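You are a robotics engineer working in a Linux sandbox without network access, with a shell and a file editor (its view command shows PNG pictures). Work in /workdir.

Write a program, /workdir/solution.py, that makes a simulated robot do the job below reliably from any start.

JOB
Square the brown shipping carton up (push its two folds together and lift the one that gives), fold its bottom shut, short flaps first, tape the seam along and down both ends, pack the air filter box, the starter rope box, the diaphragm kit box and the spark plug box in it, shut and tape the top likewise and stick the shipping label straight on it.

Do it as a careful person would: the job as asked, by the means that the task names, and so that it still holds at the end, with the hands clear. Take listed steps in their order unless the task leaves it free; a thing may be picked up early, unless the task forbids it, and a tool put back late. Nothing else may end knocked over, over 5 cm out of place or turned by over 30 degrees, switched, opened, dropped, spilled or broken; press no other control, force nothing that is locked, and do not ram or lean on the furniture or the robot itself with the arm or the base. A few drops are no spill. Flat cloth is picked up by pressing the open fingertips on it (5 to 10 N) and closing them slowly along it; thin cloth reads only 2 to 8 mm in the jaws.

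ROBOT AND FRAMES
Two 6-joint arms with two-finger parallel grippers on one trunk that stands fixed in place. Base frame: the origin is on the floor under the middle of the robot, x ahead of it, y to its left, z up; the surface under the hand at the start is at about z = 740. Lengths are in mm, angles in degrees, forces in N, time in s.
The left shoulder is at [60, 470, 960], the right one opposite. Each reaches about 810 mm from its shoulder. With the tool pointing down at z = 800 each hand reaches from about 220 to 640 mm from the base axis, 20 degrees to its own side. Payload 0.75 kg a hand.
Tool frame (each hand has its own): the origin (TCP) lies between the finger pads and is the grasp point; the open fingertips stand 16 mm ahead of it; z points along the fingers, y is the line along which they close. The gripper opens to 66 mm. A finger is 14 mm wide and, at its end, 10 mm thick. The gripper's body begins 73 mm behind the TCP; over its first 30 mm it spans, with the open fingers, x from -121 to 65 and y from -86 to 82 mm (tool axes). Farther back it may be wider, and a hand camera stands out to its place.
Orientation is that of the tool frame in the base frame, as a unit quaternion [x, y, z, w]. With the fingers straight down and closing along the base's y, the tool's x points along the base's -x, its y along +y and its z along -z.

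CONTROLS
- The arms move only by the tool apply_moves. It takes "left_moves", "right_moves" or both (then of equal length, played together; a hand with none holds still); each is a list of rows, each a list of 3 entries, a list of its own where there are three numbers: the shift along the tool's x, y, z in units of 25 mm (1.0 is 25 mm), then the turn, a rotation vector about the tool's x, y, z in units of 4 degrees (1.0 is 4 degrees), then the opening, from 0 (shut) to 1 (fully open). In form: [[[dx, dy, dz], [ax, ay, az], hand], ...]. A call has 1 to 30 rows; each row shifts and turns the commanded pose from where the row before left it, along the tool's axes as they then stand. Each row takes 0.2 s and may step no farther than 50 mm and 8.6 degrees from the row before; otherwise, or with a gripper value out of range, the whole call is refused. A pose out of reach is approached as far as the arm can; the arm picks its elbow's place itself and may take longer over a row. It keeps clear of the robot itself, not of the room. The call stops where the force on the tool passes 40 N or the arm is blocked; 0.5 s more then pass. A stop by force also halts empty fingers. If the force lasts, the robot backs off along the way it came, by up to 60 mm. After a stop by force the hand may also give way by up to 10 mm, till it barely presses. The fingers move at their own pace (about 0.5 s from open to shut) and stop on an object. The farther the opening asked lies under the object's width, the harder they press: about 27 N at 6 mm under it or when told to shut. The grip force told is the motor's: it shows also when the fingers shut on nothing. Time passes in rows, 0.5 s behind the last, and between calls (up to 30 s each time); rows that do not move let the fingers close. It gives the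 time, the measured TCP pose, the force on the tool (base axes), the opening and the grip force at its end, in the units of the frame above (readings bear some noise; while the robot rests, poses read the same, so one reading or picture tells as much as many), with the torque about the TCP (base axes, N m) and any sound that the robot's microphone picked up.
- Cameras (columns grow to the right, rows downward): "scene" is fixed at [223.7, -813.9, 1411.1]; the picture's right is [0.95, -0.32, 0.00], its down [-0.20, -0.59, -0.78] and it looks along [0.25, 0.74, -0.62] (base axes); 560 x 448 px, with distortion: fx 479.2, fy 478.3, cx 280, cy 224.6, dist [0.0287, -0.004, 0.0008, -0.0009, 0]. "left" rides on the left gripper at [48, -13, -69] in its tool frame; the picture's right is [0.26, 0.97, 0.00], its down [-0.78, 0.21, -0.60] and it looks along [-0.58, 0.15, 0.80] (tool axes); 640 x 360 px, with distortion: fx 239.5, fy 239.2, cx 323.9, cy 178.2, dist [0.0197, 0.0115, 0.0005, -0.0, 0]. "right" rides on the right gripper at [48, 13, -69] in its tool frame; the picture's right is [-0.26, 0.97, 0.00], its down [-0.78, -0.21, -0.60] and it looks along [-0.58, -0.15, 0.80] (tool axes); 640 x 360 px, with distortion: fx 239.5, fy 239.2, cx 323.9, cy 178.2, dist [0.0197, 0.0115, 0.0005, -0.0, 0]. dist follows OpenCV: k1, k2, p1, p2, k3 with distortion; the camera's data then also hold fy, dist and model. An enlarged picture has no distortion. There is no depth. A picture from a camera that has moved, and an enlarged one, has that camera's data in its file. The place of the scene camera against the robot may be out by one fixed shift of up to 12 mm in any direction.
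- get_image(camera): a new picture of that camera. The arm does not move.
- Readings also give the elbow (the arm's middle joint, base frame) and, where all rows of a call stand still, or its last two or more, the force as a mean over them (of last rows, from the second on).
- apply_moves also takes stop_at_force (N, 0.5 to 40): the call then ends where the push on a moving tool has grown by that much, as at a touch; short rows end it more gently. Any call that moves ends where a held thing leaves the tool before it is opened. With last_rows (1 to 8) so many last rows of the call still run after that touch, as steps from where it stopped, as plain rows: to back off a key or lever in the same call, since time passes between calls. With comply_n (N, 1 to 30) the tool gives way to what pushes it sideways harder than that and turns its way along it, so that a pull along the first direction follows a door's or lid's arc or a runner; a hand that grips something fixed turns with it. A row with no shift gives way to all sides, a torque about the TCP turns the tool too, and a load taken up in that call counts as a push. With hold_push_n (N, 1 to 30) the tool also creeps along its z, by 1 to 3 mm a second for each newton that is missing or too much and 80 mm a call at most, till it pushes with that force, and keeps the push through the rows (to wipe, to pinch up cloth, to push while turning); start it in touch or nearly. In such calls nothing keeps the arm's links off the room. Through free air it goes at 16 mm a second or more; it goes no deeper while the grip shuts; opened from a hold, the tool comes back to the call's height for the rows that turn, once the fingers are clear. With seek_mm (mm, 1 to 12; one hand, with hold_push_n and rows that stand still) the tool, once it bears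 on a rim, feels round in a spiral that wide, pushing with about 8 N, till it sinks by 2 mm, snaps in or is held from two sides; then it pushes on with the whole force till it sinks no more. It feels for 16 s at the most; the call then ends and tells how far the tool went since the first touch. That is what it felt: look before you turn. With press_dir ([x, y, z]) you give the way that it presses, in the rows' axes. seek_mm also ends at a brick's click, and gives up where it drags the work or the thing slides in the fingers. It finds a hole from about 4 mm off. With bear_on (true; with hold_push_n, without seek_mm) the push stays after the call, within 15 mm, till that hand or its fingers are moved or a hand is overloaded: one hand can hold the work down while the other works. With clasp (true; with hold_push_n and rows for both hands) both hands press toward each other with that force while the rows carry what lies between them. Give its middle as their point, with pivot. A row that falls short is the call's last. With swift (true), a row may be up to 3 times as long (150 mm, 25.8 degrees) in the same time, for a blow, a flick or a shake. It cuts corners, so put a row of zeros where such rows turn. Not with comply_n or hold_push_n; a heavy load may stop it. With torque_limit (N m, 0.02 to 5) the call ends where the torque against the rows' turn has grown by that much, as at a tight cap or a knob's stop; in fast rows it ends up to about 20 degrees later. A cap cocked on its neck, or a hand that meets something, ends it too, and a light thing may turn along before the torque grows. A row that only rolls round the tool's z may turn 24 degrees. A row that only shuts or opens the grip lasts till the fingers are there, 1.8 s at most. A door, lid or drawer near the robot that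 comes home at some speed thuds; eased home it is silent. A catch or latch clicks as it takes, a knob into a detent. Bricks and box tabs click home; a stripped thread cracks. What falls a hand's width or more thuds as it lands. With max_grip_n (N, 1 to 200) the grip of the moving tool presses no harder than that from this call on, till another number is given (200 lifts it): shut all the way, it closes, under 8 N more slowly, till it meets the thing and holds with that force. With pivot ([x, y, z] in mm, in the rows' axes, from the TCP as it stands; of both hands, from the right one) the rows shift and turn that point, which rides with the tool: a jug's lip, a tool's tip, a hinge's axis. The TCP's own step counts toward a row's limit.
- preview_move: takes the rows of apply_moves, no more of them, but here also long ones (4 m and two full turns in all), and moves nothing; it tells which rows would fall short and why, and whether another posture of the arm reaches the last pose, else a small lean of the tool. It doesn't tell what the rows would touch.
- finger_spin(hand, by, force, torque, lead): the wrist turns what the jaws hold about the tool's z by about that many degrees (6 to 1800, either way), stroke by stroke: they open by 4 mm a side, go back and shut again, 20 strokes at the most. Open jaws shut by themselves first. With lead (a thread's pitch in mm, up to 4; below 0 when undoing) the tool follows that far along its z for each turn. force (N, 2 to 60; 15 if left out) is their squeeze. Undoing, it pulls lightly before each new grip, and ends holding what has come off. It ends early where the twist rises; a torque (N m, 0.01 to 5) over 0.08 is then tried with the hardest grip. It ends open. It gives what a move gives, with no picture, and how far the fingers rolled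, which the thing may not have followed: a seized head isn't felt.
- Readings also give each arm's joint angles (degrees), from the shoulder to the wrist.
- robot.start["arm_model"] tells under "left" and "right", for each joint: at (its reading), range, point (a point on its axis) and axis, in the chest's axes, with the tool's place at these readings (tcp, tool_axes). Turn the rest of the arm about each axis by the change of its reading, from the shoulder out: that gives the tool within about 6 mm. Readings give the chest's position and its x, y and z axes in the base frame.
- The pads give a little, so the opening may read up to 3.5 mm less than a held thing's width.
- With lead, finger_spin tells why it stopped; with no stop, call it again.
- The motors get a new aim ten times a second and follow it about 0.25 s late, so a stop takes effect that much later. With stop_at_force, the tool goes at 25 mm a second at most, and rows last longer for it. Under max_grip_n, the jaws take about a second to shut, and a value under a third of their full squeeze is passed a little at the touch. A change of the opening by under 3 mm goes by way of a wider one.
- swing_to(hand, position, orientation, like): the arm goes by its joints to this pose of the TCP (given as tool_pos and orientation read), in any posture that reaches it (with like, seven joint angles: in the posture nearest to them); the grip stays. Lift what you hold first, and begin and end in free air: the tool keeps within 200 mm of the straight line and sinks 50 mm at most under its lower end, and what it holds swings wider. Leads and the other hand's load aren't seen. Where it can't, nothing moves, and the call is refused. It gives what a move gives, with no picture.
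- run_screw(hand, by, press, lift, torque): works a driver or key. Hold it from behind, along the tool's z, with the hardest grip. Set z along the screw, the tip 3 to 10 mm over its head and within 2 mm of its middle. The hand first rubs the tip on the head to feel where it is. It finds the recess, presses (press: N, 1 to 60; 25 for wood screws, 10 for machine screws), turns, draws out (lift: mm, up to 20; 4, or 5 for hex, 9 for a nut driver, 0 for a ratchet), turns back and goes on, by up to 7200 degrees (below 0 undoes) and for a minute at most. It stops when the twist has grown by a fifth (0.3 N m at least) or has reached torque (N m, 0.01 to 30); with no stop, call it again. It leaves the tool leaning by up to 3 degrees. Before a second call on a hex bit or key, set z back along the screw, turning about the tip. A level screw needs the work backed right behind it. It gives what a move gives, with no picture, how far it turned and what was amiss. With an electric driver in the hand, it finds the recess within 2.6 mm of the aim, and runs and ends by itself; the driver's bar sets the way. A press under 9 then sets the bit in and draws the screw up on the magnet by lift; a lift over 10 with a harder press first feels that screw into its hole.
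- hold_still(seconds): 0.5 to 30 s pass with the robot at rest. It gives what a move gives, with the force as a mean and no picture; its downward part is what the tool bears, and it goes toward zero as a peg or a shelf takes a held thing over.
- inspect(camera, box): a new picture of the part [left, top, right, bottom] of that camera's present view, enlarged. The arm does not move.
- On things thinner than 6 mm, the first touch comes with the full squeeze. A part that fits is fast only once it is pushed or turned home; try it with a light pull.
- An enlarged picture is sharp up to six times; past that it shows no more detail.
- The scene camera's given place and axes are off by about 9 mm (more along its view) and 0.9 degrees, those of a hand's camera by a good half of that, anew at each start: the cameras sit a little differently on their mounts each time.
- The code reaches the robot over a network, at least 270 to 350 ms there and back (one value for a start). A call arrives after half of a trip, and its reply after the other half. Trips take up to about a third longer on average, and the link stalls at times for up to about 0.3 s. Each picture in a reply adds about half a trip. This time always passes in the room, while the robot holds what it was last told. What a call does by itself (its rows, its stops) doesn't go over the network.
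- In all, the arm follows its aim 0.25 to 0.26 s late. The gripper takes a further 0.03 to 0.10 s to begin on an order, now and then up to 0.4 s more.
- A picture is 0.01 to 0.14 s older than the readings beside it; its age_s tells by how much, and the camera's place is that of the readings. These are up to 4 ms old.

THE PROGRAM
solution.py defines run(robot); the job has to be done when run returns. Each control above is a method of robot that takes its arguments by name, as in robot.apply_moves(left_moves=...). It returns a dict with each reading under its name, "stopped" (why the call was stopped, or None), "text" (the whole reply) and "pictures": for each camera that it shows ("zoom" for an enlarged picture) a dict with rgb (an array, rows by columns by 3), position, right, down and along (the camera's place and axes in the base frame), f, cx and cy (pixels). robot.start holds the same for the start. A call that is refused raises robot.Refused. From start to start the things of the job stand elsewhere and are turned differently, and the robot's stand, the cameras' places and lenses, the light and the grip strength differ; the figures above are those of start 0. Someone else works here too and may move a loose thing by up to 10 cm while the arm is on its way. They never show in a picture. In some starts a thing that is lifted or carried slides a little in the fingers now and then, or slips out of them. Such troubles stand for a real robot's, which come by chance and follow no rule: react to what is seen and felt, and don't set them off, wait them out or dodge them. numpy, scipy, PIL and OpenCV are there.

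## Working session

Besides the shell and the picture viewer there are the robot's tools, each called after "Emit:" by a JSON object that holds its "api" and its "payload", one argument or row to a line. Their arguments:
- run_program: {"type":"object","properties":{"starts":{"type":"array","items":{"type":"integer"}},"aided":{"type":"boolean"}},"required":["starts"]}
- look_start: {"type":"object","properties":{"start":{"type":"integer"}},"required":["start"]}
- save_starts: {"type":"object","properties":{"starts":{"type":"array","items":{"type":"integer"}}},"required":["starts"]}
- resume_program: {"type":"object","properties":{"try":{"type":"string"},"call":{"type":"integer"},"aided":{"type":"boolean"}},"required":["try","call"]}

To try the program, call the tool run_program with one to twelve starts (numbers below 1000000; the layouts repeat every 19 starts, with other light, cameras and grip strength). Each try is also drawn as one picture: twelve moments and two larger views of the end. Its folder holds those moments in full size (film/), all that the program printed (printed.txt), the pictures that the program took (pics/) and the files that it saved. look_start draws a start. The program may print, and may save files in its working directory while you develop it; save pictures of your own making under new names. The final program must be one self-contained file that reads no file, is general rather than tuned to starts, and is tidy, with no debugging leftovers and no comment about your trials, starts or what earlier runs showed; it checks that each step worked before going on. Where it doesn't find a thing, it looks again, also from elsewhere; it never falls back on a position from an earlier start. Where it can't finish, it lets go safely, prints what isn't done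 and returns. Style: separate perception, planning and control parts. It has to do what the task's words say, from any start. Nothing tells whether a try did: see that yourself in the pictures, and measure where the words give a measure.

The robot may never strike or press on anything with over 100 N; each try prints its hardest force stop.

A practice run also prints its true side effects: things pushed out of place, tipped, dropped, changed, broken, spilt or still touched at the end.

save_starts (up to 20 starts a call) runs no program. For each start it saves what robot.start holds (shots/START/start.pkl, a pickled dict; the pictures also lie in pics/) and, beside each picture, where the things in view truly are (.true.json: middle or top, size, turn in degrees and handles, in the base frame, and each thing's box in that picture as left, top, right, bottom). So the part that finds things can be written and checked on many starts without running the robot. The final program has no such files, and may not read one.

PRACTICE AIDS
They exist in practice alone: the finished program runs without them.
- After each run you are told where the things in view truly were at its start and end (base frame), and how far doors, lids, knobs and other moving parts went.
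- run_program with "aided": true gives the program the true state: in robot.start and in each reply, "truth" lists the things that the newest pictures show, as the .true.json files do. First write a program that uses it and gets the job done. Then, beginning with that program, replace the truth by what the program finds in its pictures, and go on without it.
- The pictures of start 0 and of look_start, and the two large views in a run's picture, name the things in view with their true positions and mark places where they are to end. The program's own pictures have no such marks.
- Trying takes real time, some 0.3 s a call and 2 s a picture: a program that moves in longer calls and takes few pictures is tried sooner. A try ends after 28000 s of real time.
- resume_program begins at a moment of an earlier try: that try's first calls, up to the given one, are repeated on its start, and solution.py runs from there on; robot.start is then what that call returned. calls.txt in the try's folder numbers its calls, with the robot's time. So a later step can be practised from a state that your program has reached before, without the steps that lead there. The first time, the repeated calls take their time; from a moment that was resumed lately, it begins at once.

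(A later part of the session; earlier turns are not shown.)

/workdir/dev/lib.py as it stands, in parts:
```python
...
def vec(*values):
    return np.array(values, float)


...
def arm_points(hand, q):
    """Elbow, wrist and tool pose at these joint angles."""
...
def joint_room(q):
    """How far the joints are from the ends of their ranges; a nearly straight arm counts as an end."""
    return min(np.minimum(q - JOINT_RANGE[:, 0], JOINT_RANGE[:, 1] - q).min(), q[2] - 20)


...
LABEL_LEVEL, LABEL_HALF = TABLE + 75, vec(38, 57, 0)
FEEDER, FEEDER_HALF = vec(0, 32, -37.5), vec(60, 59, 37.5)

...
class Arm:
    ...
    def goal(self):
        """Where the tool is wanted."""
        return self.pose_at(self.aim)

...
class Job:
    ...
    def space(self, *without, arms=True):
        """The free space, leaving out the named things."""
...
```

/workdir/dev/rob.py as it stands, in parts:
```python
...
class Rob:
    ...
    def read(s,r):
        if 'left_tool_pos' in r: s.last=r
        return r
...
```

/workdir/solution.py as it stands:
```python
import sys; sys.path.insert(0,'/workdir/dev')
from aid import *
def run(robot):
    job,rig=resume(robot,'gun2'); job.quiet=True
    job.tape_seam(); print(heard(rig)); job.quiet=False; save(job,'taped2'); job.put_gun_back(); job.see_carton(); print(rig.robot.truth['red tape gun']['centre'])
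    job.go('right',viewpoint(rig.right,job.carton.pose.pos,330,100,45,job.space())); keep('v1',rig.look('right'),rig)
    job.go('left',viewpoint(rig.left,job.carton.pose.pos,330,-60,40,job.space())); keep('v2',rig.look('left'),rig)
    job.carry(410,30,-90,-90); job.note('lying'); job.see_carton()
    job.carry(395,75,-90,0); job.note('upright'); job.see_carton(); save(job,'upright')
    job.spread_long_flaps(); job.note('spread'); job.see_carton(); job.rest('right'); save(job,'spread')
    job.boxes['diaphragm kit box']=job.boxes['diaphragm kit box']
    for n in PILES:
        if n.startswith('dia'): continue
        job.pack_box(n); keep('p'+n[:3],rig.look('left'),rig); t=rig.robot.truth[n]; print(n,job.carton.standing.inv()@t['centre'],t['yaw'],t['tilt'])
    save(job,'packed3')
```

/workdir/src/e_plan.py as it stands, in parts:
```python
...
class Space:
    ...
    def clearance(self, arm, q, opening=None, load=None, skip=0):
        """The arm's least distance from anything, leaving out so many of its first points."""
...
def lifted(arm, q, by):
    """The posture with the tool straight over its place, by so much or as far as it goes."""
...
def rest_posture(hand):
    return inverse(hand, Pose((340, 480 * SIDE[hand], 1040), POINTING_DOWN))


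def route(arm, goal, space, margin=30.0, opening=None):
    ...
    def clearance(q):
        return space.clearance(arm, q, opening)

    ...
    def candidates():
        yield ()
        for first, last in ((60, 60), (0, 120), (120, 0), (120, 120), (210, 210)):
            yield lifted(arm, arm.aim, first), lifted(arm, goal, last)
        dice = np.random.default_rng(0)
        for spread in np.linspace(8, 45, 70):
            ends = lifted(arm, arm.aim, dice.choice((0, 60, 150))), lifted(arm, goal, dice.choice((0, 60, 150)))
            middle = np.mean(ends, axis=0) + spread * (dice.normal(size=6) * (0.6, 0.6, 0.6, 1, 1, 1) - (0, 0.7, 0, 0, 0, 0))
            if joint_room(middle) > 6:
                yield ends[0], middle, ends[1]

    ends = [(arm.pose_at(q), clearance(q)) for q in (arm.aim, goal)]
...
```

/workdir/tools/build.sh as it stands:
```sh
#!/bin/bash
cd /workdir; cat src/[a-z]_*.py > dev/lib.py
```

```bash
cd /workdir/dev; cat h.py aid.py dry.py lay.py; cat ../runs/027_start14/solution.py; cat ../runs/028_start14/solution.py; cat ../runs/008_start14/solution.py
```

```text
"""development harness"""
import pickle,os,sys,time,glob
import numpy as np
np.set_printoptions(precision=1,suppress=True,linewidth=200)
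import lib
from lib import *
DRY=False
class Counted:
    def __init__(s,robot,n=0):
        s._r=robot; s.heard=[]; s.n=n; s.start=robot.start; s.Refused=robot.Refused; s.truth={}; s._t(robot.start); s.log=open('log.txt','a')
    def _t(s,r):
        for t in r.get('truth',[]) or []: s.truth[t['name'].replace('brown shipping carton ','').replace('brown shipping ','')]=t
        s.fresh={t['name'].replace('brown shipping carton ','').replace('brown shipping ','') for t in r.get('truth',[]) or []}
    def __getattr__(s,k):
        f=getattr(s._r,k)
        def g(**kw):
            s.n+=1; r=f(**kw); s._t(r)
            if 'left_tool_pos' in r:
                o={a:b for a,b in kw.items() if not a.endswith('_moves')}
                s.log.write(f"#{s.n} {k} {o} rows={[len(kw[a]) for a in kw if a.endswith('_moves')]} t={r['t']} L{r['left_tool_pos']} F{r['left_contact_force']} w{r['left_width']} R{r['right_tool_pos']} F{r['right_contact_force']} w{r['right_width']} stop={r['stopped']}\n")
                extra=[l for l in r['text'].split('\n') if not l.startswith(('left_','right_','chest','t:','truth')) and l.strip() and 'joints allow' not in l]
                if any('out of reach' in l for l in extra): print('SHORT',s.n,[l for l in extra if 'out of reach' in l][0][-110:])
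                s.heard+=[f'{s.n}:'+l[7:] for l in extra if l.startswith('heard')]
                if extra: s.log.write('   '+' | '.join(extra)[:600]+'\n')
            else: s.log.write(f"#{s.n} {k} {kw}\n")
            s.log.flush()
            return r
        return g
def checkpoint(rig,name,**state):
    rig.wait(0.5); rb=rig.robot; rig.robot=None; rep=rig.reply; rig.reply=None
    pickle.dump(dict(rig=rig,n=rb.n,t=rep['t'],state=state,truth=rb.truth),open(f'ck_{name}.pkl','wb')); rig.robot=rb; rig.reply=rep
    print('CK',name,os.path.basename(os.getcwd()),'call',rb.n,'t',rep['t'])
def begin(robot,name='*'):
    """fresh rig, or that of the checkpoint that matches the resumed moment"""
    if robot.start['t']<0.01: return Rig(Counted(robot)),None
    st=os.path.basename(os.getcwd()).split('_')[1]
    for f in sorted(glob.glob(f'/workdir/runs/*_{st}*/ck_{name}.pkl'),reverse=True):
        d=pickle.load(open(f,'rb'))
        if abs(d['t']-robot.start['t'])<40 and all(np.abs(d['rig'].arms[h].read.pos-robot.start[h+'_tool_pos']).max()<4.0 for h in HANDS):
            rig=d['rig']
            for a in rig.arms.values():
                for k,v in vars(Arm(a.hand,robot.start)).items(): a.__dict__.setdefault(k,v)
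                if a.push is None: a.push=np.zeros(3)
            rig.sounds=[]
            rig.robot=Counted(robot,d['n']); rig.robot.truth={**d['truth'],**rig.robot.truth}; rig.take(robot.start); print('resumed',f[14:]); return rig,d['state']
    raise SystemExit(f"no checkpoint at t={robot.start['t']}")
def keep(name,view,rig=None):
    sm=view.smooth; view.smooth=None
    if rig: view.truth={k:rig.robot.truth[k] for k in rig.robot.fresh}
    pickle.dump(view,open(name+'.view','wb')); view.smooth=sm; return view
def load(f):
    v=pickle.load(open(f,'rb')); v.smooth=cv2.GaussianBlur(v.rgb.astype(np.float32),(0,0),0.6); return v
def show(rig,tag='',hs=HANDS):
    for h in hs:
        a=rig.arms[h]; print(f"{tag} t={rig.reply['t']} {h[0]} p{a.pose.pos} d{a.pose.pos-a.goal.pos} r{rotvec_of(a.pose.rot@a.goal.rot.T)} F{a.force} w{a.width}",rig.reply['stopped'] or '')
def angles(rig):
    T=rig.robot.truth; o=[]
    for k in ('right wall','left wall','back wall'):
        if k in rig.robot.fresh: o.append(f"{k[0]}W={T[k]['now']:.0f}")
    for e in ('bottom','top'):
        o.append(e[0].upper()+'['+' '.join(f"{s[0]}{T[f'{s} {e} flap']['now']:.0f}" for s in ('left','right','front','back') if f'{s} {e} flap' in rig.robot.fresh)+']')
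    c=T.get('carton')
    if c: o.append(f"c{[int(v) for v in c['centre']]} y{c['yaw']:.0f} t{c['tilt']}"+('' if 'carton' in rig.robot.fresh else '?'))
    return ' '.join(o)
def zoom(rig,hand,v,p,half=53):
    c=v.project(p); c=np.clip(c,(half,half*9/16),(640-half,360-half*9/16)); return rig.look(hand,[c[0]-half,c[1]-half*9/16,c[0]+half,c[1]+half*9/16])
def gun_truth(rig):
    g=rig.robot.truth['red tape gun']; return g
def true_carton(rig,look=True):
    """carton from truth: any walls in view"""
    if look: rig.look('scene')
    T=rig.robot.truth; fr=rig.robot.fresh; pts=[]
    names={'front':'carton','left':'left wall','right':'right wall','back':'back wall'}
    th=[(180-T[n]['now'] if w=='back' else T[n]['now']) for w,n in names.items() if n in fr and w!='front']
    flaps={(w,e):T[f'{w} {en} flap']['now'] for w in WALLS for e,en in((BOTTOM,'bottom'),(TOP,'top')) if f'{w} {en} flap' in T}
    c=Carton(Pose(),np.mean(th) if th else 90,flaps); Pn=c.panels()
    for w,n in names.items():
        if n in fr: pts.append((Pn[w][0].pos,T[n]['centre']))
        for e,en in((BOTTOM,'bottom'),(TOP,'top')):
            n=f'{w} {en} flap'
            if n in fr: pts+= [(Pn[w,e][0].pos,T[n]['centre']),(c.flap(w,e).pos,T[n]['pivot'])]
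    A,B=np.array(pts,float).transpose(1,0,2); R=Rotation.align_vectors(B-B.mean(0),A-A.mean(0))[0].as_matrix()
    c.pose=Pose(B.mean(0)-R@A.mean(0),R); c.rms=np.abs(c.pose@A-B).max(); return c
def tell(c):
    R=c.pose.rot; return f"K{c.pose.pos.round().astype(int)} y{c.pose.yaw:.0f} Z{np.round(R[:2,2]*57.3).astype(int)} c{c.corner:.0f} "+' '.join(f"{'BT'[e>0]}[{' '.join(f'{c.flaps[w,e]:.0f}' for w in WALLS)}]" for e in(BOTTOM,TOP))
def heard(rig):
    h,rig.robot.heard=rig.robot.heard,[]; return ' '.join(h)
from h import *
import h
class Aided(Job):
    quiet=False
    def note(s,tag,*a):
        if s.quiet: return
        r=s.rig
        if h.DRY: return print(tag,r.left.aim.round(),r.right.aim.round())
        c=true_carton(r)
        if s.gun_in_hand and 'red tape gun' in r.robot.fresh:
            g=r.robot.truth['red tape gun']; G=r.right.pose@s.gun_in_hand; v=np.subtract(g['handles'][0],g['centre']); z=G.rot[:,2]-unit(v)*(unit(v)@G.rot[:,2])
            T=Pose(g['centre'],axes_from(z,x=-v)@rot_z(-bearing(-HANDLE))); S=c.standing.inv()
            return print(tag,*[np.round(x,1) for x in a],'true',(S@(T@ROLLER)).round(),'grip off',(S.rot@(T@GUN_GRIP.pos-G@GUN_GRIP.pos)).round(),'tw',(S.rot@rotvec_of(T.rot@G.rot.T)).round(1),tell(c)[:30],r.right.force.round(),heard(r))
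        print(tag,*[np.round(x,1) if not isinstance(x,tuple) else x for x in a],'|',tell(c),r.left.force.round(),r.right.force.round(),heard(r))
    def see_carton(s,*a,**k):
        if not h.DRY: s.carton=true_carton(s.rig)
    def holds(s,hand,w): return h.DRY or super().holds(hand,w)
    def from_truth(s):
        T=s.rig.robot.truth
        for n in BOXES:
            if n in T: s.boxes[n]=on_table(*T[n]['centre'][:2],T[n]['yaw'],TABLE+BOXES[n][2])
        t=T['shipping label']; s.label=on_table(*t['centre'][:2],t['yaw'],LABEL_LEVEL)
        t=T['red tape gun']; s.gun=on_table(*t['centre'][:2],t['yaw'],GUN_LEVEL)
def save(job,name):
    checkpoint(job.rig,name,job={k:v for k,v in vars(job).items() if k!='rig'})
def resume(robot,name,cls=Aided):
    rig,st=begin(robot,name); job=cls(rig)
    if st and 'job' in st: vars(job).update(st['job'])
    return job,rig
"""kinematic dry run: python3 dry.py RUNDIR CKNAME"""
import sys,os,runpy,collections
from h import *
import h
class Mock:
    class Refused(Exception): pass
    def __init__(s,rig,t,truth):
        s.cmd={k:rig.arms[k].ordered for k in HANDS}; s.q={k:rig.arms[k].joints for k in HANDS}; s.w={k:rig.arms[k].width for k in HANDS}; s.t=t
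        s.pic=pickle.load(open('/workdir/shots/14/start.pkl','rb'))['pictures']; s.truth=list(truth.values()); s.start=s.reply()
        for k in HANDS: s.start[k+'_tool_pos']=rig.arms[k].read.pos.tolist()
    def reply(s):
        r=dict(t=round(s.t,1),stopped=None,text='',truth=s.truth)
        for k in HANDS:
            q=inverse(k,s.cmd[k],s.q[k],-1); assert q is not None,(k,s.cmd[k].pos); s.q[k]=q
            elbow,wrist,tool=arm_points(k,q)
            q=q-SAG*sum(joint_torques(k,q,p,w*UP)*(np.arange(6)<c) for p,w,c in((elbow,.8,2),(wrist,1,3),(tool.pos,.7,6))); p=forward(k,q)
            r.update({k+'_tool_pos':p.pos.round(1).tolist(),k+'_orientation':Rotation.from_matrix(p.rot).as_quat(),k+'_joint angles':np.insert(q,2,0),k+'_contact_force':[0,0,0],k+'_moment':[0,0,0],k+'_width':s.w[k],k+'_finger_force':0})
        return r
    def apply_moves(s,**kw):
        for k in HANDS:
            for d,a,g in kw.get(k+'_moves',[]): s.cmd[k]=s.cmd[k]@Pose(np.array(d)*25,rot_of(np.array(a)*4)); s.w[k]=g*66; s.reply()
        s.t+=.8+.2*max(len(kw.get(k+'_moves',[])) for k in HANDS); return s.reply()
    def swing_to(s,**kw): return s.reply()
    def hold_still(s,seconds): s.t+=seconds; return s.reply()
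    def preview_move(s,**kw): return dict(text='')
    def get_image(s,camera): return dict(pictures={camera:s.pic[camera]},truth=s.truth)
    def inspect(s,camera,box): return s.get_image(camera)
run,name=sys.argv[1:3]; d=pickle.load(open(f'/workdir/runs/{run}/ck_{name}.pkl','rb'))
w='/tmp/dry/000_'+run.split('_')[1]; os.makedirs(w,exist_ok=True); os.chdir(w); h.DRY=True; STIFFNESS[:]=1e6
m=Mock(d['rig'],d['t'],d['truth']); runpy.run_path('/workdir/solution.py')['run'](m); print('dry ok, t',round(m.t-d['t']),'call',d['n'])
import json,glob,cv2,numpy as np
from lib import *
def things(k):
    T={}
    for f in glob.glob(f'/workdir/shots/{k}/pics/*.true.json'):
        for t in json.load(open(f))['things']: T[t['name'].replace('brown shipping carton ','').replace('brown shipping ','')]=t
    return T
if __name__=='__main__':
    S=0.33; W,H=int(1150*S),int(800*S); im=np.full((H*5,W*4,3),255,np.uint8)
    for k in range(19):
        T=things(k); o=np.array([(k%4)*W,(k//4)*H])
        def px(p): p=np.atleast_2d(p); return (np.c_[(520-p[:,1]),(900-p[:,0])]*S+o).astype(np.int32)
        def rect(P,x0,x1,y0,y1,c,fill=True):
            q=px(P@np.array([(x0,y0,0),(x1,y0,0),(x1,y1,0),(x0,y1,0)])); (cv2.fillPoly(im,[q],c) if fill else cv2.polylines(im,[q],True,c))
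        for x in range(200,900,100): cv2.line(im,tuple(px((x,520))[0]),tuple(px((x,-620))[0]),(225,225,225) if x!=400 else (160,160,160))
        for y in range(-600,600,100): cv2.line(im,tuple(px((150,y))[0]),tuple(px((850,y))[0]),(225,225,225) if y else (160,160,160))
        for n,c in (('carton',(120,170,210)),('air filter box',(200,90,30)),('starter rope box',(40,140,40)),('diaphragm kit box',(40,40,200)),('spark plug box',(0,200,230)),('shipping label',(90,90,90)),('red tape gun',(0,90,255)),('carton leaflet',(200,0,200))):
            if n not in T: continue
            t=T[n]; P=on_table(*t['centre'][:2],t['yaw']); s=t['size']
            if n=='carton': rect(P,-110,260,-127,127,c); rect(P,-110,110,-51,51,(0,0,0),False)
            elif n=='shipping label': rect(P,-60,60,-33,85,c); rect(P,-38,38,-57,57,(200,200,200))
            else: rect(P,-s[0]/2,s[0]/2,-s[1]/2,s[1]/2,c,n not in('red tape gun','carton leaflet'))
        cv2.putText(im,str(k),tuple(o+(5,20)),0,.6,(0,0,0),2)
        print(k,{n[:6]:[int(v) for v in T[n]['centre'][:2]]+[int(T[n]['yaw'])] for n in ('carton','shipping label','red tape gun','carton leaflet') if n in T})
    cv2.imwrite('/workdir/v/a.png',im)
import sys; sys.path.insert(0,'/workdir/dev')
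from h import *
def run(robot):
    rig,st=begin(robot,'near2'); F=st['flat']; OP=45
    E,U,T=vec(0,OP/2,TIP),vec(0,-OP/2-6,TIP),vec(0,0,TIP)
    def onwall(s,th,r,off): return vec(s*110+r*cosd(th)+s*off*sind(th),0,3.5+r*sind(th)-s*off*cosd(th))
    def L(th,back=0):
        p=np.interp(th,(0,16,55,135),(68,64,35,24)); R=axes_from((cosd(p),0,-sind(p)),x=(0,-1,0))
        if th<=55: return F@Pose((-112-back,0,np.interp(th,(16,55),(3,8))),R)@Pose(-E)
        return F@Pose(onwall(-1,th,np.interp(th,(55,135),(58,66)),3.5+back),R)@Pose(-U)
    def R(th,back=0,lean=25):
        lean=np.interp(th,(16,70),(lean,70)); Q=axes_from((-sind(lean),0,-cosd(lean)),x=(1,0,0))
        r=np.interp(th,(0,20,50),(152,152,138)); off=np.interp(th,(0,20,50,90,120),(2,4,7,5.5,4.5))
        return F@tip(onwall(1,th,r,off)+(back*vec(sind(th),0,-cosd(th)) if th>30 else vec(back,0,0)),Q)
    def squeeze(th,f,dl=0,dr=0):
        d=F.rot@unit((220+150*cosd(th),0,150*sind(th))); rig.left.push=(E if th<=55 else U,f*d*(1,1,0)-dl*UP); rig.right.push=(T,-f*d-dr*UP)
    def stt():
        a,b=F.inv()@(rig.left.pose@E),F.inv()@(rig.right.pose@T); return f"{a[[0,2]]}{b[[0,2]]} d{np.linalg.norm(a-b):.1f} {angles(rig)[:6]} {angles(rig)[-3:]}"
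    rig.look('scene')
    for lean,f in ((25,12),(25,8),(18,16),(32,16),(25,18)):
        squeeze(0,0,4,3); rig.move_both(L(0,6),R(0,6,lean))
        squeeze(0,f/2,5,3); rig.move_both(L(0),R(0,0,lean)); squeeze(0,f,5,2); rig.play({h:[rig.arms[h].aim]*2 for h in HANDS}); s=stt()
        squeeze(12,f,5); rig.move_both(L(12),R(12,0,lean),step=7); print(lean,f,s,'|',stt())
        if f==18: break
        squeeze(0,4,4); rig.move_both(L(0),R(2,0,lean),step=7)
    def both(ths,back=0):
        rig.follow({'left':[L(t,back) for t in ths],'right':[R(t,back) for t in ths]})
        print(ths[-1],F.inv()@(rig.left.pose@U),F.inv()@(rig.right.pose@T),rig.left.force,rig.right.force,angles(rig)[:6],angles(rig)[-24:])
    last=12
    for th,f,dl in ((20,14,5),(32,8,4),(44,5,2),(56,4,0),(88,4,0),(120,4,0)):
        squeeze(th,f,dl); both(list(range(last+4,th,4))+[th]); last=th
    for top in (120,130,140):
        squeeze(top,4)
        if top>120: both(list(range(70,top+1,5)))
        rig.left.push=rig.right.push=None
        both(list(range(top-5,69,-5))); c=true_carton(rig); print('rest',tell(c))
        if c.corner>87: break
    both([70],25)
    checkpoint(rig,'sq',flat=F)
import sys; sys.path.insert(0,'/workdir/dev')
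from h import *
def run(robot):
    rig,st=begin(robot,'sq'); F=st['flat']; OP=45
    F=on_table(413,52,-90)
    E,U,T=vec(0,OP/2,TIP),vec(0,-OP/2-6,TIP),vec(0,0,TIP)
    def onwall(s,th,r,off): return vec(s*110+r*cosd(th)+s*off*sind(th),0,3.5+r*sind(th)-s*off*cosd(th))
    def L(th,back=0):
        p=np.interp(th,(0,16,55,135),(68,64,35,26)); R=axes_from((cosd(p),0,-sind(p)),x=(0,-1,0))
        return F@Pose(onwall(-1,th,np.interp(th,(55,135),(58,70)),3.5+back),R)@Pose(-U)
    def R(th,back=0,lean=25):
        lean=np.interp(th,(16,70),(lean,70)); Q=axes_from((-sind(lean),0,-cosd(lean)),x=(1,0,0))
        r=np.interp(th,(0,20,50),(152,152,138)); off=np.interp(th,(0,20,50,90,120),(2,4,7,5.5,4.5))
        return F@tip(onwall(1,th,r,off+back),Q)
    def squeeze(th,f,dl=0,dr=0):
        d=F.rot@unit((220+150*cosd(th),0,150*sind(th))); rig.left.push=(E if th<=55 else U,f*d*(1,1,0)-dl*UP); rig.right.push=(T,-f*d-dr*UP)
    def both(ths,back=0):
        rig.follow({'left':[L(t,back) for t in ths],'right':[R(t,back) for t in ths]})
    rig.look('scene'); both([73])
    for dwell in (0,5,20):
        squeeze(125,4); both(list(range(75,126,5))); 
        if dwell: rig.wait(dwell)
        print(dwell,rig.left.force,rig.right.force,angles(rig)[:6],angles(rig)[-24:])
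        rig.left.push=rig.right.push=None
        both(list(range(123,94,-3))); rig.follow({'left':[L(95,b) for b in np.arange(1,16)],'right':[R(95,b) for b in np.arange(1,16)*3]}); c=true_carton(rig); print('rest',tell(c))
        rig.wait(10); c=true_carton(rig); print('rest',tell(c))
        if dwell<20: F=on_table(413,rig.robot.truth['carton']['centre'][1],-90); both([80],3)
    checkpoint(rig,'sq2',flat=F)
    # flip
    def clasp(hand,K,back=0,at=35):
        s=SIDE[hand]; return K@tip((-s*(113.5+back),-at,0),axes_from((s,0,0),x=(0,1,0)))
    K=c.pose
    rig.move_both(clasp('left',K,25),clasp('right',K,25),openings={'left':40,'right':40}); rig.settle(*HANDS)
    rig.move_both(clasp('left',K,2),clasp('right',K,2),step=10)
    def press(K,f):
        for h in HANDS: rig.arms[h].push=(T,SIDE[h]*f*K.rot[:,0])
    press(K,12); rig.move_both(clasp('left',K),clasp('right',K)); print('clasp',tell(true_carton(rig)),rig.left.force,rig.right.force)
    G=Pose((420,10,740+127+2),rot_z(-90)@rot_x(180))
    path=line(K,K.shifted(UP*85),G.shifted(UP*30),G.shifted(UP*8),step=20,turn=6)
    rig.follow({h:[clasp(h,k) for k in path] for h in HANDS}); print('air',tell(true_carton(rig)),rig.left.force,rig.right.force); show(rig)
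    rig.move_both(clasp('left',G),clasp('right',G),step=4); print('down',tell(true_carton(rig)))
    press(G,0); rig.move_both(clasp('left',G,3),clasp('right',G,3)); rig.left.push=rig.right.push=None
    rig.move_both(clasp('left',G,30),clasp('right',G,30),step=10); print('free',tell(true_carton(rig)))
    checkpoint(rig,'up',flat=F)
import sys; sys.path.insert(0,'/workdir/dev')
from h import *
def go(rig,hand,q,floor=900,**kw):
    return rig.play({hand:overhead_track(rig.arms[hand],q,floor)},**kw)
def run(robot):
    rig,st=begin(robot)
    rig.play({h:overhead_track(rig.arms[h],rest_posture(h),960) for h in HANDS}); show(rig,'rest')
    a=rig.right; flat=None
    for az in (0,30,-30):
        m=vec(400,-70,TABLE); go(rig,'right',inverse('right',looking_at('right',m,420,bearing(m-shoulder('right'))+az,65)))
        flat=find_flat(keep('find',rig.look('right')))
        if flat: break
    print(flat.pos,flat.yaw); views=[]
    for h in ('right','left'):
        for q in calibration_postures(rig.arms[h],flat@(FLAT_MIDDLE,0,5)):
            go(rig,h,q,880); views.append(keep(f'c{len(views)}',rig.look(h))); print(rig.arms[h].error(),end='')
        go(rig,h,rest_posture(h),900)
    t=time.process_time(); arms,flat,fit=calibrate(views,flat); print('\n',time.process_time()-t,flat.pos,flat.yaw,np.array(fit))
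    for h in HANDS: rig.arms[h].set_calibration(arms[h]); print(arms[h].values)
    rig.look('scene')
    checkpoint(rig,'cal',flat=flat)
    # gripper silhouette
    k=0
    for roll in (0,90):
        P=Pose((380,-60,900),POINTING_DOWN@rot_z(roll))
        go(rig,'right',rig.right.solve(P)); rig.settle('right'); show(rig,'sil',['right'])
        go(rig,'left',rig.left.solve(looking_at('left',vec(380,-60,960),300,-90,5,0)))
        v=rig.look('left'); v.other=rig.right.pose; keep(f's{k}',v); k+=1
```

```bash
cd /workdir; sh tools/build.sh; cd dev; time python3 dry.py 038_start14 gun2 2>&1 | tail -30
```

```text
CK upright 000_start14 call 239 t 564.0
Traceback (most recent call last):
  File "/workdir/dev/dry.py", line 30, in <module>
    m=Mock(d['rig'],d['t'],d['truth']); runpy.run_path('/workdir/solution.py')['run'](m); print('dry ok, t',round(m.t-d['t']),'call',d['n'])
                                        ~~~~~~~~~~~~~~~~~~~~~~~~~~~~~~~~~~~~~~~~~~~~~^^^
  File "/workdir/solution.py", line 10, in run
    job.spread_long_flaps(); job.note('spread'); job.see_carton(); job.rest('right'); save(job,'spread')
    ~~~~~~~~~~~~~~~~~~~~~^^
  File "/workdir/dev/lib.py", line 1251, in spread_long_flaps
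    self.go(hand, at @ spreading(hand, 15).shifted(50 * UP), 0)
    ~~~~~~~^^^^^^^^^^^^^^^^^^^^^^^^^^^^^^^^^^^^^^^^^^^^^^^^^^^^
  File "/workdir/dev/lib.py", line 1176, in go
    self.rig.play({hand: track}, None if opening is None else {hand: opening})
    ~~~~~~~~~~~~~^^^^^^^^^^^^^^^^^^^^^^^^^^^^^^^^^^^^^^^^^^^^^^^^^^^^^^^^^^^^^
  File "/workdir/dev/lib.py", line 703, in play
    stopped, reached = self.send(stations, options)
                       ~~~~~~~~~^^^^^^^^^^^^^^^^^^^
  File "/workdir/dev/lib.py", line 732, in send
    reply = self.take(self.robot.apply_moves(**moves, **options))
                      ~~~~~~~~~~~~~~~~~~~~~~^^^^^^^^^^^^^^^^^^^^
  File "/workdir/dev/h.py", line 17, in g
    s.n+=1; r=f(**kw); s._t(r)
              ~^^^^^^
  File "/workdir/dev/dry.py", line 21, in apply_moves
    for d,a,g in kw.get(k+'_moves',[]): s.cmd[k]=s.cmd[k]@Pose(np.array(d)*25,rot_of(np.array(a)*4)); s.w[k]=g*66; s.reply()
                                                                                                                   ~~~~~~~^^
  File "/workdir/dev/dry.py", line 14, in reply
    q=inverse(k,s.cmd[k],s.q[k],-1); assert q is not None,(k,s.cmd[k].pos); s.q[k]=q
                                            ^^^^^^^^^^^^^
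AssertionError: ('right', array([ 113.6, -451.8, 1479.8]))
real	0m25.418s
user	0m25.319s
sys	0m0.210s
```

```bash
cd /workdir; python3 - <<'E'
import re
p='src/e_plan.py'; s=open(p).read()
s=s.replace("""            if joint_room(middle) > 6:
                yield ends[0], middle, ends[1]
""","""            if joint_room(middle) > 6 and middle[2] > 60 and arm_points(arm.hand, middle)[1][0] > 170:
                yield ends[0], middle, ends[1]
""")
s=s.replace("""            yield lifted(arm, arm.aim, first), lifted(arm, goal, last)
        dice""","""            yield lifted(arm, arm.aim, first), lifted(arm, goal, last)
        for first, last in ((60, 60), (150, 150)):
            yield lifted(arm, arm.aim, first), rest_posture(arm.hand), lifted(arm, goal, last)
        dice""")
open(p,'w').write(s)
p='src/a_geometry.py'; s=open(p).read()
s=s.replace("vec(0, 32, -37.5)","vec(0, 26, -37.5)")
open(p,'w').write(s)
E
sh tools/build.sh; cd dev; cat > /tmp/s.py <<'E'
import lib
_r=lib.route
def r(arm,goal,space,**k):
    t=_r(arm,goal,space,**k); print('route',arm.hand,arm.aim.round(),goal.round(),None if t is None else len(t),round(space.clearance(arm,arm.aim)),round(space.clearance(arm,goal))); return t
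lib.route=r
import runpy,sys
sys.argv=['dry.py']+sys.argv[1:]
runpy.run_path('dry.py')
E
time PYTHONPATH=. python3 /tmp/s.py 038_start14 gun2 2>&1 | tail -30
```

```text
Traceback (most recent call last):
  File "/tmp/s.py", line 1, in <module>
    import lib
  File "/workdir/dev/lib.py", line 9, in <module>
    import cv2
ModuleNotFoundError: No module named 'cv2'
real	0m0.126s
user	0m0.108s
sys	0m0.022s
```

```bash
cd /workdir/dev; echo $PYTHONPATH; cp /tmp/s.py dry2.py; time python3 dry2.py 038_start14 gun2 2>&1 | tail -30
```

```text
carried [  30.   18.  121.   84.   32. -138.] [ 41.  41. 127. -20. -79. -86.]
lying [  25.   16.  124.   83.   34. -141.] [ 36.  41. 131. -24. -83. -87.]
route left [  25.   16.  124.   83.   34. -141.] [ 13.  57.  82.  77. 101. -50.] 22 30 27
route right [ 36.  41. 131. -24. -83. -87.] [  21.   44.   90. -106.  -77.   97.] 55 27 29
clasp [ 16.  58.  79.  80.  99. -48.] [  24.   46.   86. -105.  -75.  100.]
carried [  17.   30.  127.   93.   56. -154.] [ 47.  37. 123. -26. -51. -40.]
upright [  12.   30.  129.   89.   58. -155.] [ 43.  36. 128. -29. -54. -41.]
CK upright 000_start14 call 240 t 568.8
route left [  12.   30.  129.   89.   58. -155.] [ 32.  25.  86.  49.  53. -83.] 26 29 27
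route right [ 43.  36. 128. -29. -54. -41.] [ 55.  29.  79.  40.  40. -59.] 49 23 26
spread [ 30.  29.  78.  47.  57. -81.] [ 58.  25.  84.  39.  37. -57.]
route right [ 58.  25.  84.  39.  37. -57.] [ -2. -15. 110.   0.  85.  -2.] 17 46 180
CK spread 000_start14 call 250 t 600.3
route left [ 30.  29.  78.  47.  57. -81.] [  2.   1. 139.  -0.  40.   3.] 19 46 40
taken [  2.   1. 139.  -0.  40.   3.] [ -2. -15. 110.   0.  85.  -2.]
route left [  2.   1. 139.  -0.  40.   3.] [ 52.  43.  44.  -0.  93. 142.] 18 38 22
down [ 52.  51.  62.   0.  67. 142.] [ -2. -15. 110.   0.  85.  -2.]
air filter box [-385.   -88.   -35.5] 1.0 0
route left [ 52.  42.  47.   0.  90. 142.] [ 2. 36. 82. -0. 62.  2.] 18 68 41
taken [ 2. 36. 82. -0. 62.  2.] [ -2. -15. 110.   0.  85.  -2.]
route left [ 2. 36. 82. -0. 62.  2.] [ 47.  28.  69.  -0.  83. -43.] 18 54 32
down [ 47.  41.  83.   0.  57. -43.] [ -2. -15. 110.   0.  85.  -2.]
starter rope box [-376.   144.   -37.5] -180.0 0
route left [ 47.  29.  71.   0.  80. -43.] [ -3.  18. 115.  -0.  47.  -2.] 18 68 45
taken [ -3.  18. 115.  -0.  47.  -2.] [ -2. -15. 110.   0.  85.  -2.]
route left [ -3.  18. 115.  -0.  47.  -2.] [ 52.  43.  44.  -0.  93. 142.] 19 55 25
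down [ 52.  49.  61.   0.  70. 142.] [ -2. -15. 110.   0.  85.  -2.]
spark plug box [-415.    22.   -39.5] 1.0 0
CK packed3 000_start14 call 299 t 683.0
dry ok, t 253 call 185
real	0m22.084s
user	0m22.148s
sys	0m0.137s
```

Emit:
{"api": "resume_program", "payload": {
  "try": "038_start14",
  "call": 185,
  "aided": true
}}

```text
start 14: the program crashed; ended at 491 s after 27 calls; force stops 6, the hardest at 40 N; side effects: parcel back bottom is still touched; parcel gun is still touched; parcel gun does not stay where it was left; picture: runs/043_start14/film.png
truly, at the start (base frame, mm): brown shipping carton middle [405.0, 55.0, 742.0], turned -90.0 degrees; air filter box middle [289.0, 320.0, 757.0], turned -90.0 degrees; brown shipping carton inside top [360.0, 55.0, 818.0], turned -90.0 degrees; starter rope box middle [523.0, 217.0, 755.0], turned -177.0 degrees; diaphragm kit box middle [615.0, 103.0, 751.0], turned -94.0 degrees; spark plug box middle [427.0, 308.0, 753.0], turned 22.0 degrees; shipping label middle [605.0, -170.0, 815.0], turned -90.0 degrees; brown shipping carton back bottom flap middle [316.0, -95.0, 751.0], turned to 0.0 degrees (shut 90.0, open 0.0); brown shipping carton back wall middle [405.0, -95.0, 751.0], turned to 178.0 degrees (shut 90.0, open 0.0); brown shipping carton back top flap middle [494.0, -95.0, 751.0], turned to 0.0 degrees (shut 90.0, open 0.0); brown shipping carton front bottom flap middle [316.0, 55.0, 742.0], turned to 0.0 degrees (shut 90.0, open 0.0); brown shipping carton left bottom flap middle [320.0, 90.0, 748.0], turned to 0.0 degrees (shut 90.0, open 0.0); brown shipping carton left wall middle [405.0, 90.0, 748.0], turned to 2.0 degrees (shut 90.0, open 0.0); brown shipping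 carton front top flap middle [494.0, 55.0, 742.0], turned to 0.0 degrees (shut 90.0, open 0.0); brown shipping carton left top flap middle [490.0, 90.0, 748.0], turned to 0.0 degrees (shut 90.0, open 0.0); red tape gun middle [449.0, -346.0, 769.0], turned 10.0 degrees
truly, at the end (base frame, mm): brown shipping carton middle [371.0, -59.0, 866.0], turned -63.0 degrees; air filter box middle [307.0, 460.0, 757.0], turned 1.0 degrees; brown shipping carton inside top [439.0, -24.0, 911.0], turned -63.0 degrees; starter rope box middle [539.0, 451.0, 755.0], turned -180.0 degrees; diaphragm kit box middle [615.0, 103.0, 751.0], turned -94.0 degrees; spark plug box middle [417.0, 490.0, 753.0], turned 1.0 degrees; brown shipping carton left bottom flap middle [405.0, 38.0, 913.0], turned to 89.9 degrees (shut 90.0, open 0.0); brown shipping carton back bottom flap middle [476.0, -12.0, 917.0], turned to 90.2 degrees (shut 90.0, open 0.0); red tape gun middle [344.0, 149.0, 919.0], turned -67.0 degrees; brown shipping carton back wall middle [510.0, 5.0, 866.0], turned to 92.6 degrees (shut 90.0, open 0.0); brown shipping carton left wall middle [390.0, 73.0, 866.0], turned to 87.4 degrees (shut 90.0, open 0.0); brown shipping carton front bottom flap middle [405.0, -41.0, 917.0], turned to 90.2 degrees (shut 90.0, open 0.0); brown shipping carton right bottom flap middle [475.0, -92.0, 913.0], turned to 89.9 degrees (shut 90.0, open 0.0); brown shipping carton left top flap middle [389.0, 73.0, 781.0], turned to 0.0 degrees (shut 90.0, open 0.0); brown shipping carton back top flap middle [509.0, 5.0, 778.0], turned to 1.1 degrees (shut 90.0, open 0.0); brown shipping carton right wall middle [491.0, -126.0, 866.0], turned to 87.4 degrees (shut 90.0, open 0.0)
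truly, parts that move: brown shipping carton back bottom flap turns from 90 (shut) to 0 (open) degrees: 0 at the start, 0 to 90.3 on the way, 90.2 at the end; brown shipping carton back wall turns from 90 (shut) to 0 (open) degrees: 178 at the start, 92.5 to 178 on the way, 92.6 at the end; brown shipping carton back top flap turns from 90 (shut) to 0 (open) degrees: 0 at the start, -0.4 to 1.1 on the way, 1.1 at the end; brown shipping carton front bottom flap turns from 90 (shut) to 0 (open) degrees: 0 at the start, 0 to 90.3 on the way, 90.2 at the end; brown shipping carton left bottom flap turns from 90 (shut) to 0 (open) degrees: 0 at the start, 0 to 90 on the way, 89.9 at the end; brown shipping carton left wall turns from 90 (shut) to 0 (open) degrees: 2 at the start, 2 to 87.5 on the way, 87.4 at the end; brown shipping carton front top flap turns from 90 (shut) to 0 (open) degrees: 0 at the start, 0 to 0 on the way, 0 at the end; brown shipping carton left top flap turns from 90 (shut) to 0 (open) degrees: 0 at the start, 0 to 0 on the way, 0 at the end
resumed 038_start14/ck_gun2.pkl
Traceback (most recent call last):
  File "solution.py", line 5, in run
    job.tape_seam(); print(heard(rig)); job.quiet=False; save(job,'taped2'); job.put_gun_back(); job.see_carton(); print(rig.robot.truth['red tape gun']['centre'])
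    ~~~~~~~~~~~~~^^
  File "/workdir/dev/lib.py", line 1334, in tape_seam
    rig.move(right=[key(-side - 4, low, 50), key(-side - 14, low + 30, 40), key(-side - 16, low + 125, 15)], step=12)
    ~~~~~~~~^^^^^^^^^^^^^^^^^^^^^^^^^^^^^^^^^^^^^^^^^^^^^^^^^^^^^^^^^^^^^^^^^^^^^^^^^^^^^^^^^^^^^^^^^^^^^^^^^^^^^^^^^
  File "/workdir/dev/lib.py", line 768, in move
    self.play(tracks, openings, pushes)
    ~~~~~~~~~^^^^^^^^^^^^^^^^^^^^^^^^^^
  File "/workdir/dev/lib.py", line 712, in play
    raise Stopped(stopped)
lib.Stopped: stopped in row 4 (right hand): the force on the tool passed its limit at 40 N (the readings are from after the stop); the commanded pose is now the measured one
```

```bash
cd /workdir; cut -c1-330 runs/043_start14/log.txt | tail -32
```

```text
#197 apply_moves {} rows=[24] t=463.7 L[468.2, 66.0, 938.1] F[1.0, 0.3, 25.7] w0.1 R[382.5, 95.2, 1127.3] F[-0.4, -6.5, 5.3] w22.1 stop=None
   heard: rip, rip, rip
#198 apply_moves {} rows=[27] t=470.0 L[468.4, 65.8, 938.0] F[0.7, -1.6, 25.1] w0.1 R[312.0, 217.7, 1071.7] F[-1.1, -11.3, -3.4] w22.1 stop=None
   heard: rip, rip
#199 apply_moves {} rows=[3] t=471.4 L[468.5, 65.9, 938.0] F[0.9, 1.1, 25.7] w0.1 R[315.6, 214.2, 1054.5] F[0.6, 21.3, -8.4] w22.5 stop=None
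   heard: rip
#200 apply_moves {} rows=[10] t=474.3 L[468.6, 65.9, 938.0] F[-0.3, -0.3, 24.3] w0.1 R[317.3, 212.1, 1012.8] F[-2.5, 5.5, -1.3] w23.0 stop=None
   heard: rip, rip
#201 apply_moves {} rows=[20] t=476.7 L[468.8, 65.7, 938.5] F[-1.7, 0.3, 1.6] w0.1 R[321.0, 211.6, 994.3] F[-0.3, -3.2, -3.0] w23.0 stop=stopped in row 8 (right hand): the force on the tool passed its limit at 40 N (the readings are from after the stop); the commanded pose is now the measured one
   stops so far: 1, the hardest at 40 N | stopped in row 8 (right hand): the force on the tool passed its limit at 40 N (the readings are from after the stop); the commanded pose is now the measured one
#202 apply_moves {} rows=[1] t=477.7 L[469.0, 66.4, 938.3] F[-2.0, 1.4, 20.1] w0.1 R[321.0, 211.6, 994.2] F[-0.7, -3.9, -2.9] w23.0 stop=None
   stops so far: 1, the hardest at 40 N
#203 apply_moves {} rows=[15] t=479.2 L[469.4, 66.3, 938.7] F[-3.1, 1.3, 2.2] w0.1 R[322.1, 208.9, 984.8] F[0.3, 1.0, -3.9] w23.0 stop=stopped in row 4 (right hand): the force on the tool passed its limit at 40 N (the readings are from after the stop); the commanded pose is now the measured one
   stops so far: 2, the hardest at 40 N | stopped in row 4 (right hand): the force on the tool passed its limit at 40 N (the readings are from after the stop); the commanded pose is now the measured one
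#204 apply_moves {} rows=[1] t=480.2 L[469.5, 66.5, 938.4] F[2.6, -1.7, 18.2] w0.1 R[322.1, 208.9, 984.5] F[-0.7, -2.0, -1.9] w23.0 stop=None
   stops so far: 2, the hardest at 40 N
#205 apply_moves {} rows=[15] t=481.8 L[469.7, 66.5, 938.6] F[-3.1, 1.2, 2.7] w0.1 R[320.9, 205.9, 971.1] F[0.4, 3.1, -3.6] w23.0 stop=stopped in row 4 (right hand): the force on the tool passed its limit at 40 N (the readings are from after the stop); the commanded pose is now the measured one
   stops so far: 3, the hardest at 40 N | stopped in row 4 (right hand): the force on the tool passed its limit at 40 N (the readings are from after the stop); the commanded pose is now the measured one
#206 apply_moves {} rows=[1] t=482.8 L[469.7, 66.7, 938.2] F[0.6, -1.8, 17.4] w0.1 R[320.8, 205.9, 970.7] F[0.0, 2.6, -2.5] w23.0 stop=None
   stops so far: 3, the hardest at 40 N
#207 apply_moves {} rows=[15] t=484.4 L[469.9, 66.6, 938.6] F[-1.1, 1.6, 2.0] w0.1 R[319.5, 205.4, 966.4] F[-0.2, 3.2, -3.7] w23.0 stop=stopped in row 4 (right hand): the force on the tool passed its limit at 40 N (the readings are from after the stop); the commanded pose is now the measured one
   stops so far: 4, the hardest at 40 N | stopped in row 4 (right hand): the force on the tool passed its limit at 40 N (the readings are from after the stop); the commanded pose is now the measured one
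#208 apply_moves {} rows=[1] t=485.5 L[470.0, 66.7, 938.2] F[-0.1, -0.8, 18.2] w0.1 R[319.5, 205.4, 966.1] F[-0.2, -1.9, -2.7] w23.0 stop=None
   stops so far: 4, the hardest at 40 N
#209 apply_moves {} rows=[15] t=487.0 L[470.2, 66.6, 938.6] F[-2.6, 0.8, 1.0] w0.1 R[318.1, 204.3, 961.5] F[0.7, 4.1, -3.5] w23.0 stop=stopped in row 4 (right hand): the force on the tool passed its limit at 40 N (the readings are from after the stop); the commanded pose is now the measured one
   stops so far: 5, the hardest at 40 N | stopped in row 4 (right hand): the force on the tool passed its limit at 40 N (the readings are from after the stop); the commanded pose is now the measured one
#210 apply_moves {} rows=[1] t=488.0 L[470.1, 66.9, 938.2] F[1.1, -1.1, 18.1] w0.1 R[317.9, 204.1, 960.7] F[0.1, 2.2, -2.9] w23.0 stop=None
   stops so far: 5, the hardest at 40 N
#211 apply_moves {} rows=[15] t=489.6 L[470.1, 66.8, 938.6] F[-2.3, 0.7, 1.4] w0.1 R[316.7, 203.4, 956.7] F[1.1, 2.4, -2.2] w23.0 stop=stopped in row 4 (right hand): the force on the tool passed its limit at 40 N (the readings are from after the stop); the commanded pose is now the measured one
   heard: snap | stops so far: 6, the hardest at 40 N | stopped in row 4 (right hand): the force on the tool passed its limit at 40 N (the readings are from after the stop); the commanded pose is now the measured one
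#212 apply_moves {} rows=[1] t=490.7 L[470.3, 67.1, 938.4] F[1.4, -1.8, 18.9] w0.1 R[316.8, 203.7, 956.1] F[0.5, 2.2, -3.1] w23.0 stop=None
   stops so far: 6, the hardest at 40 N
```

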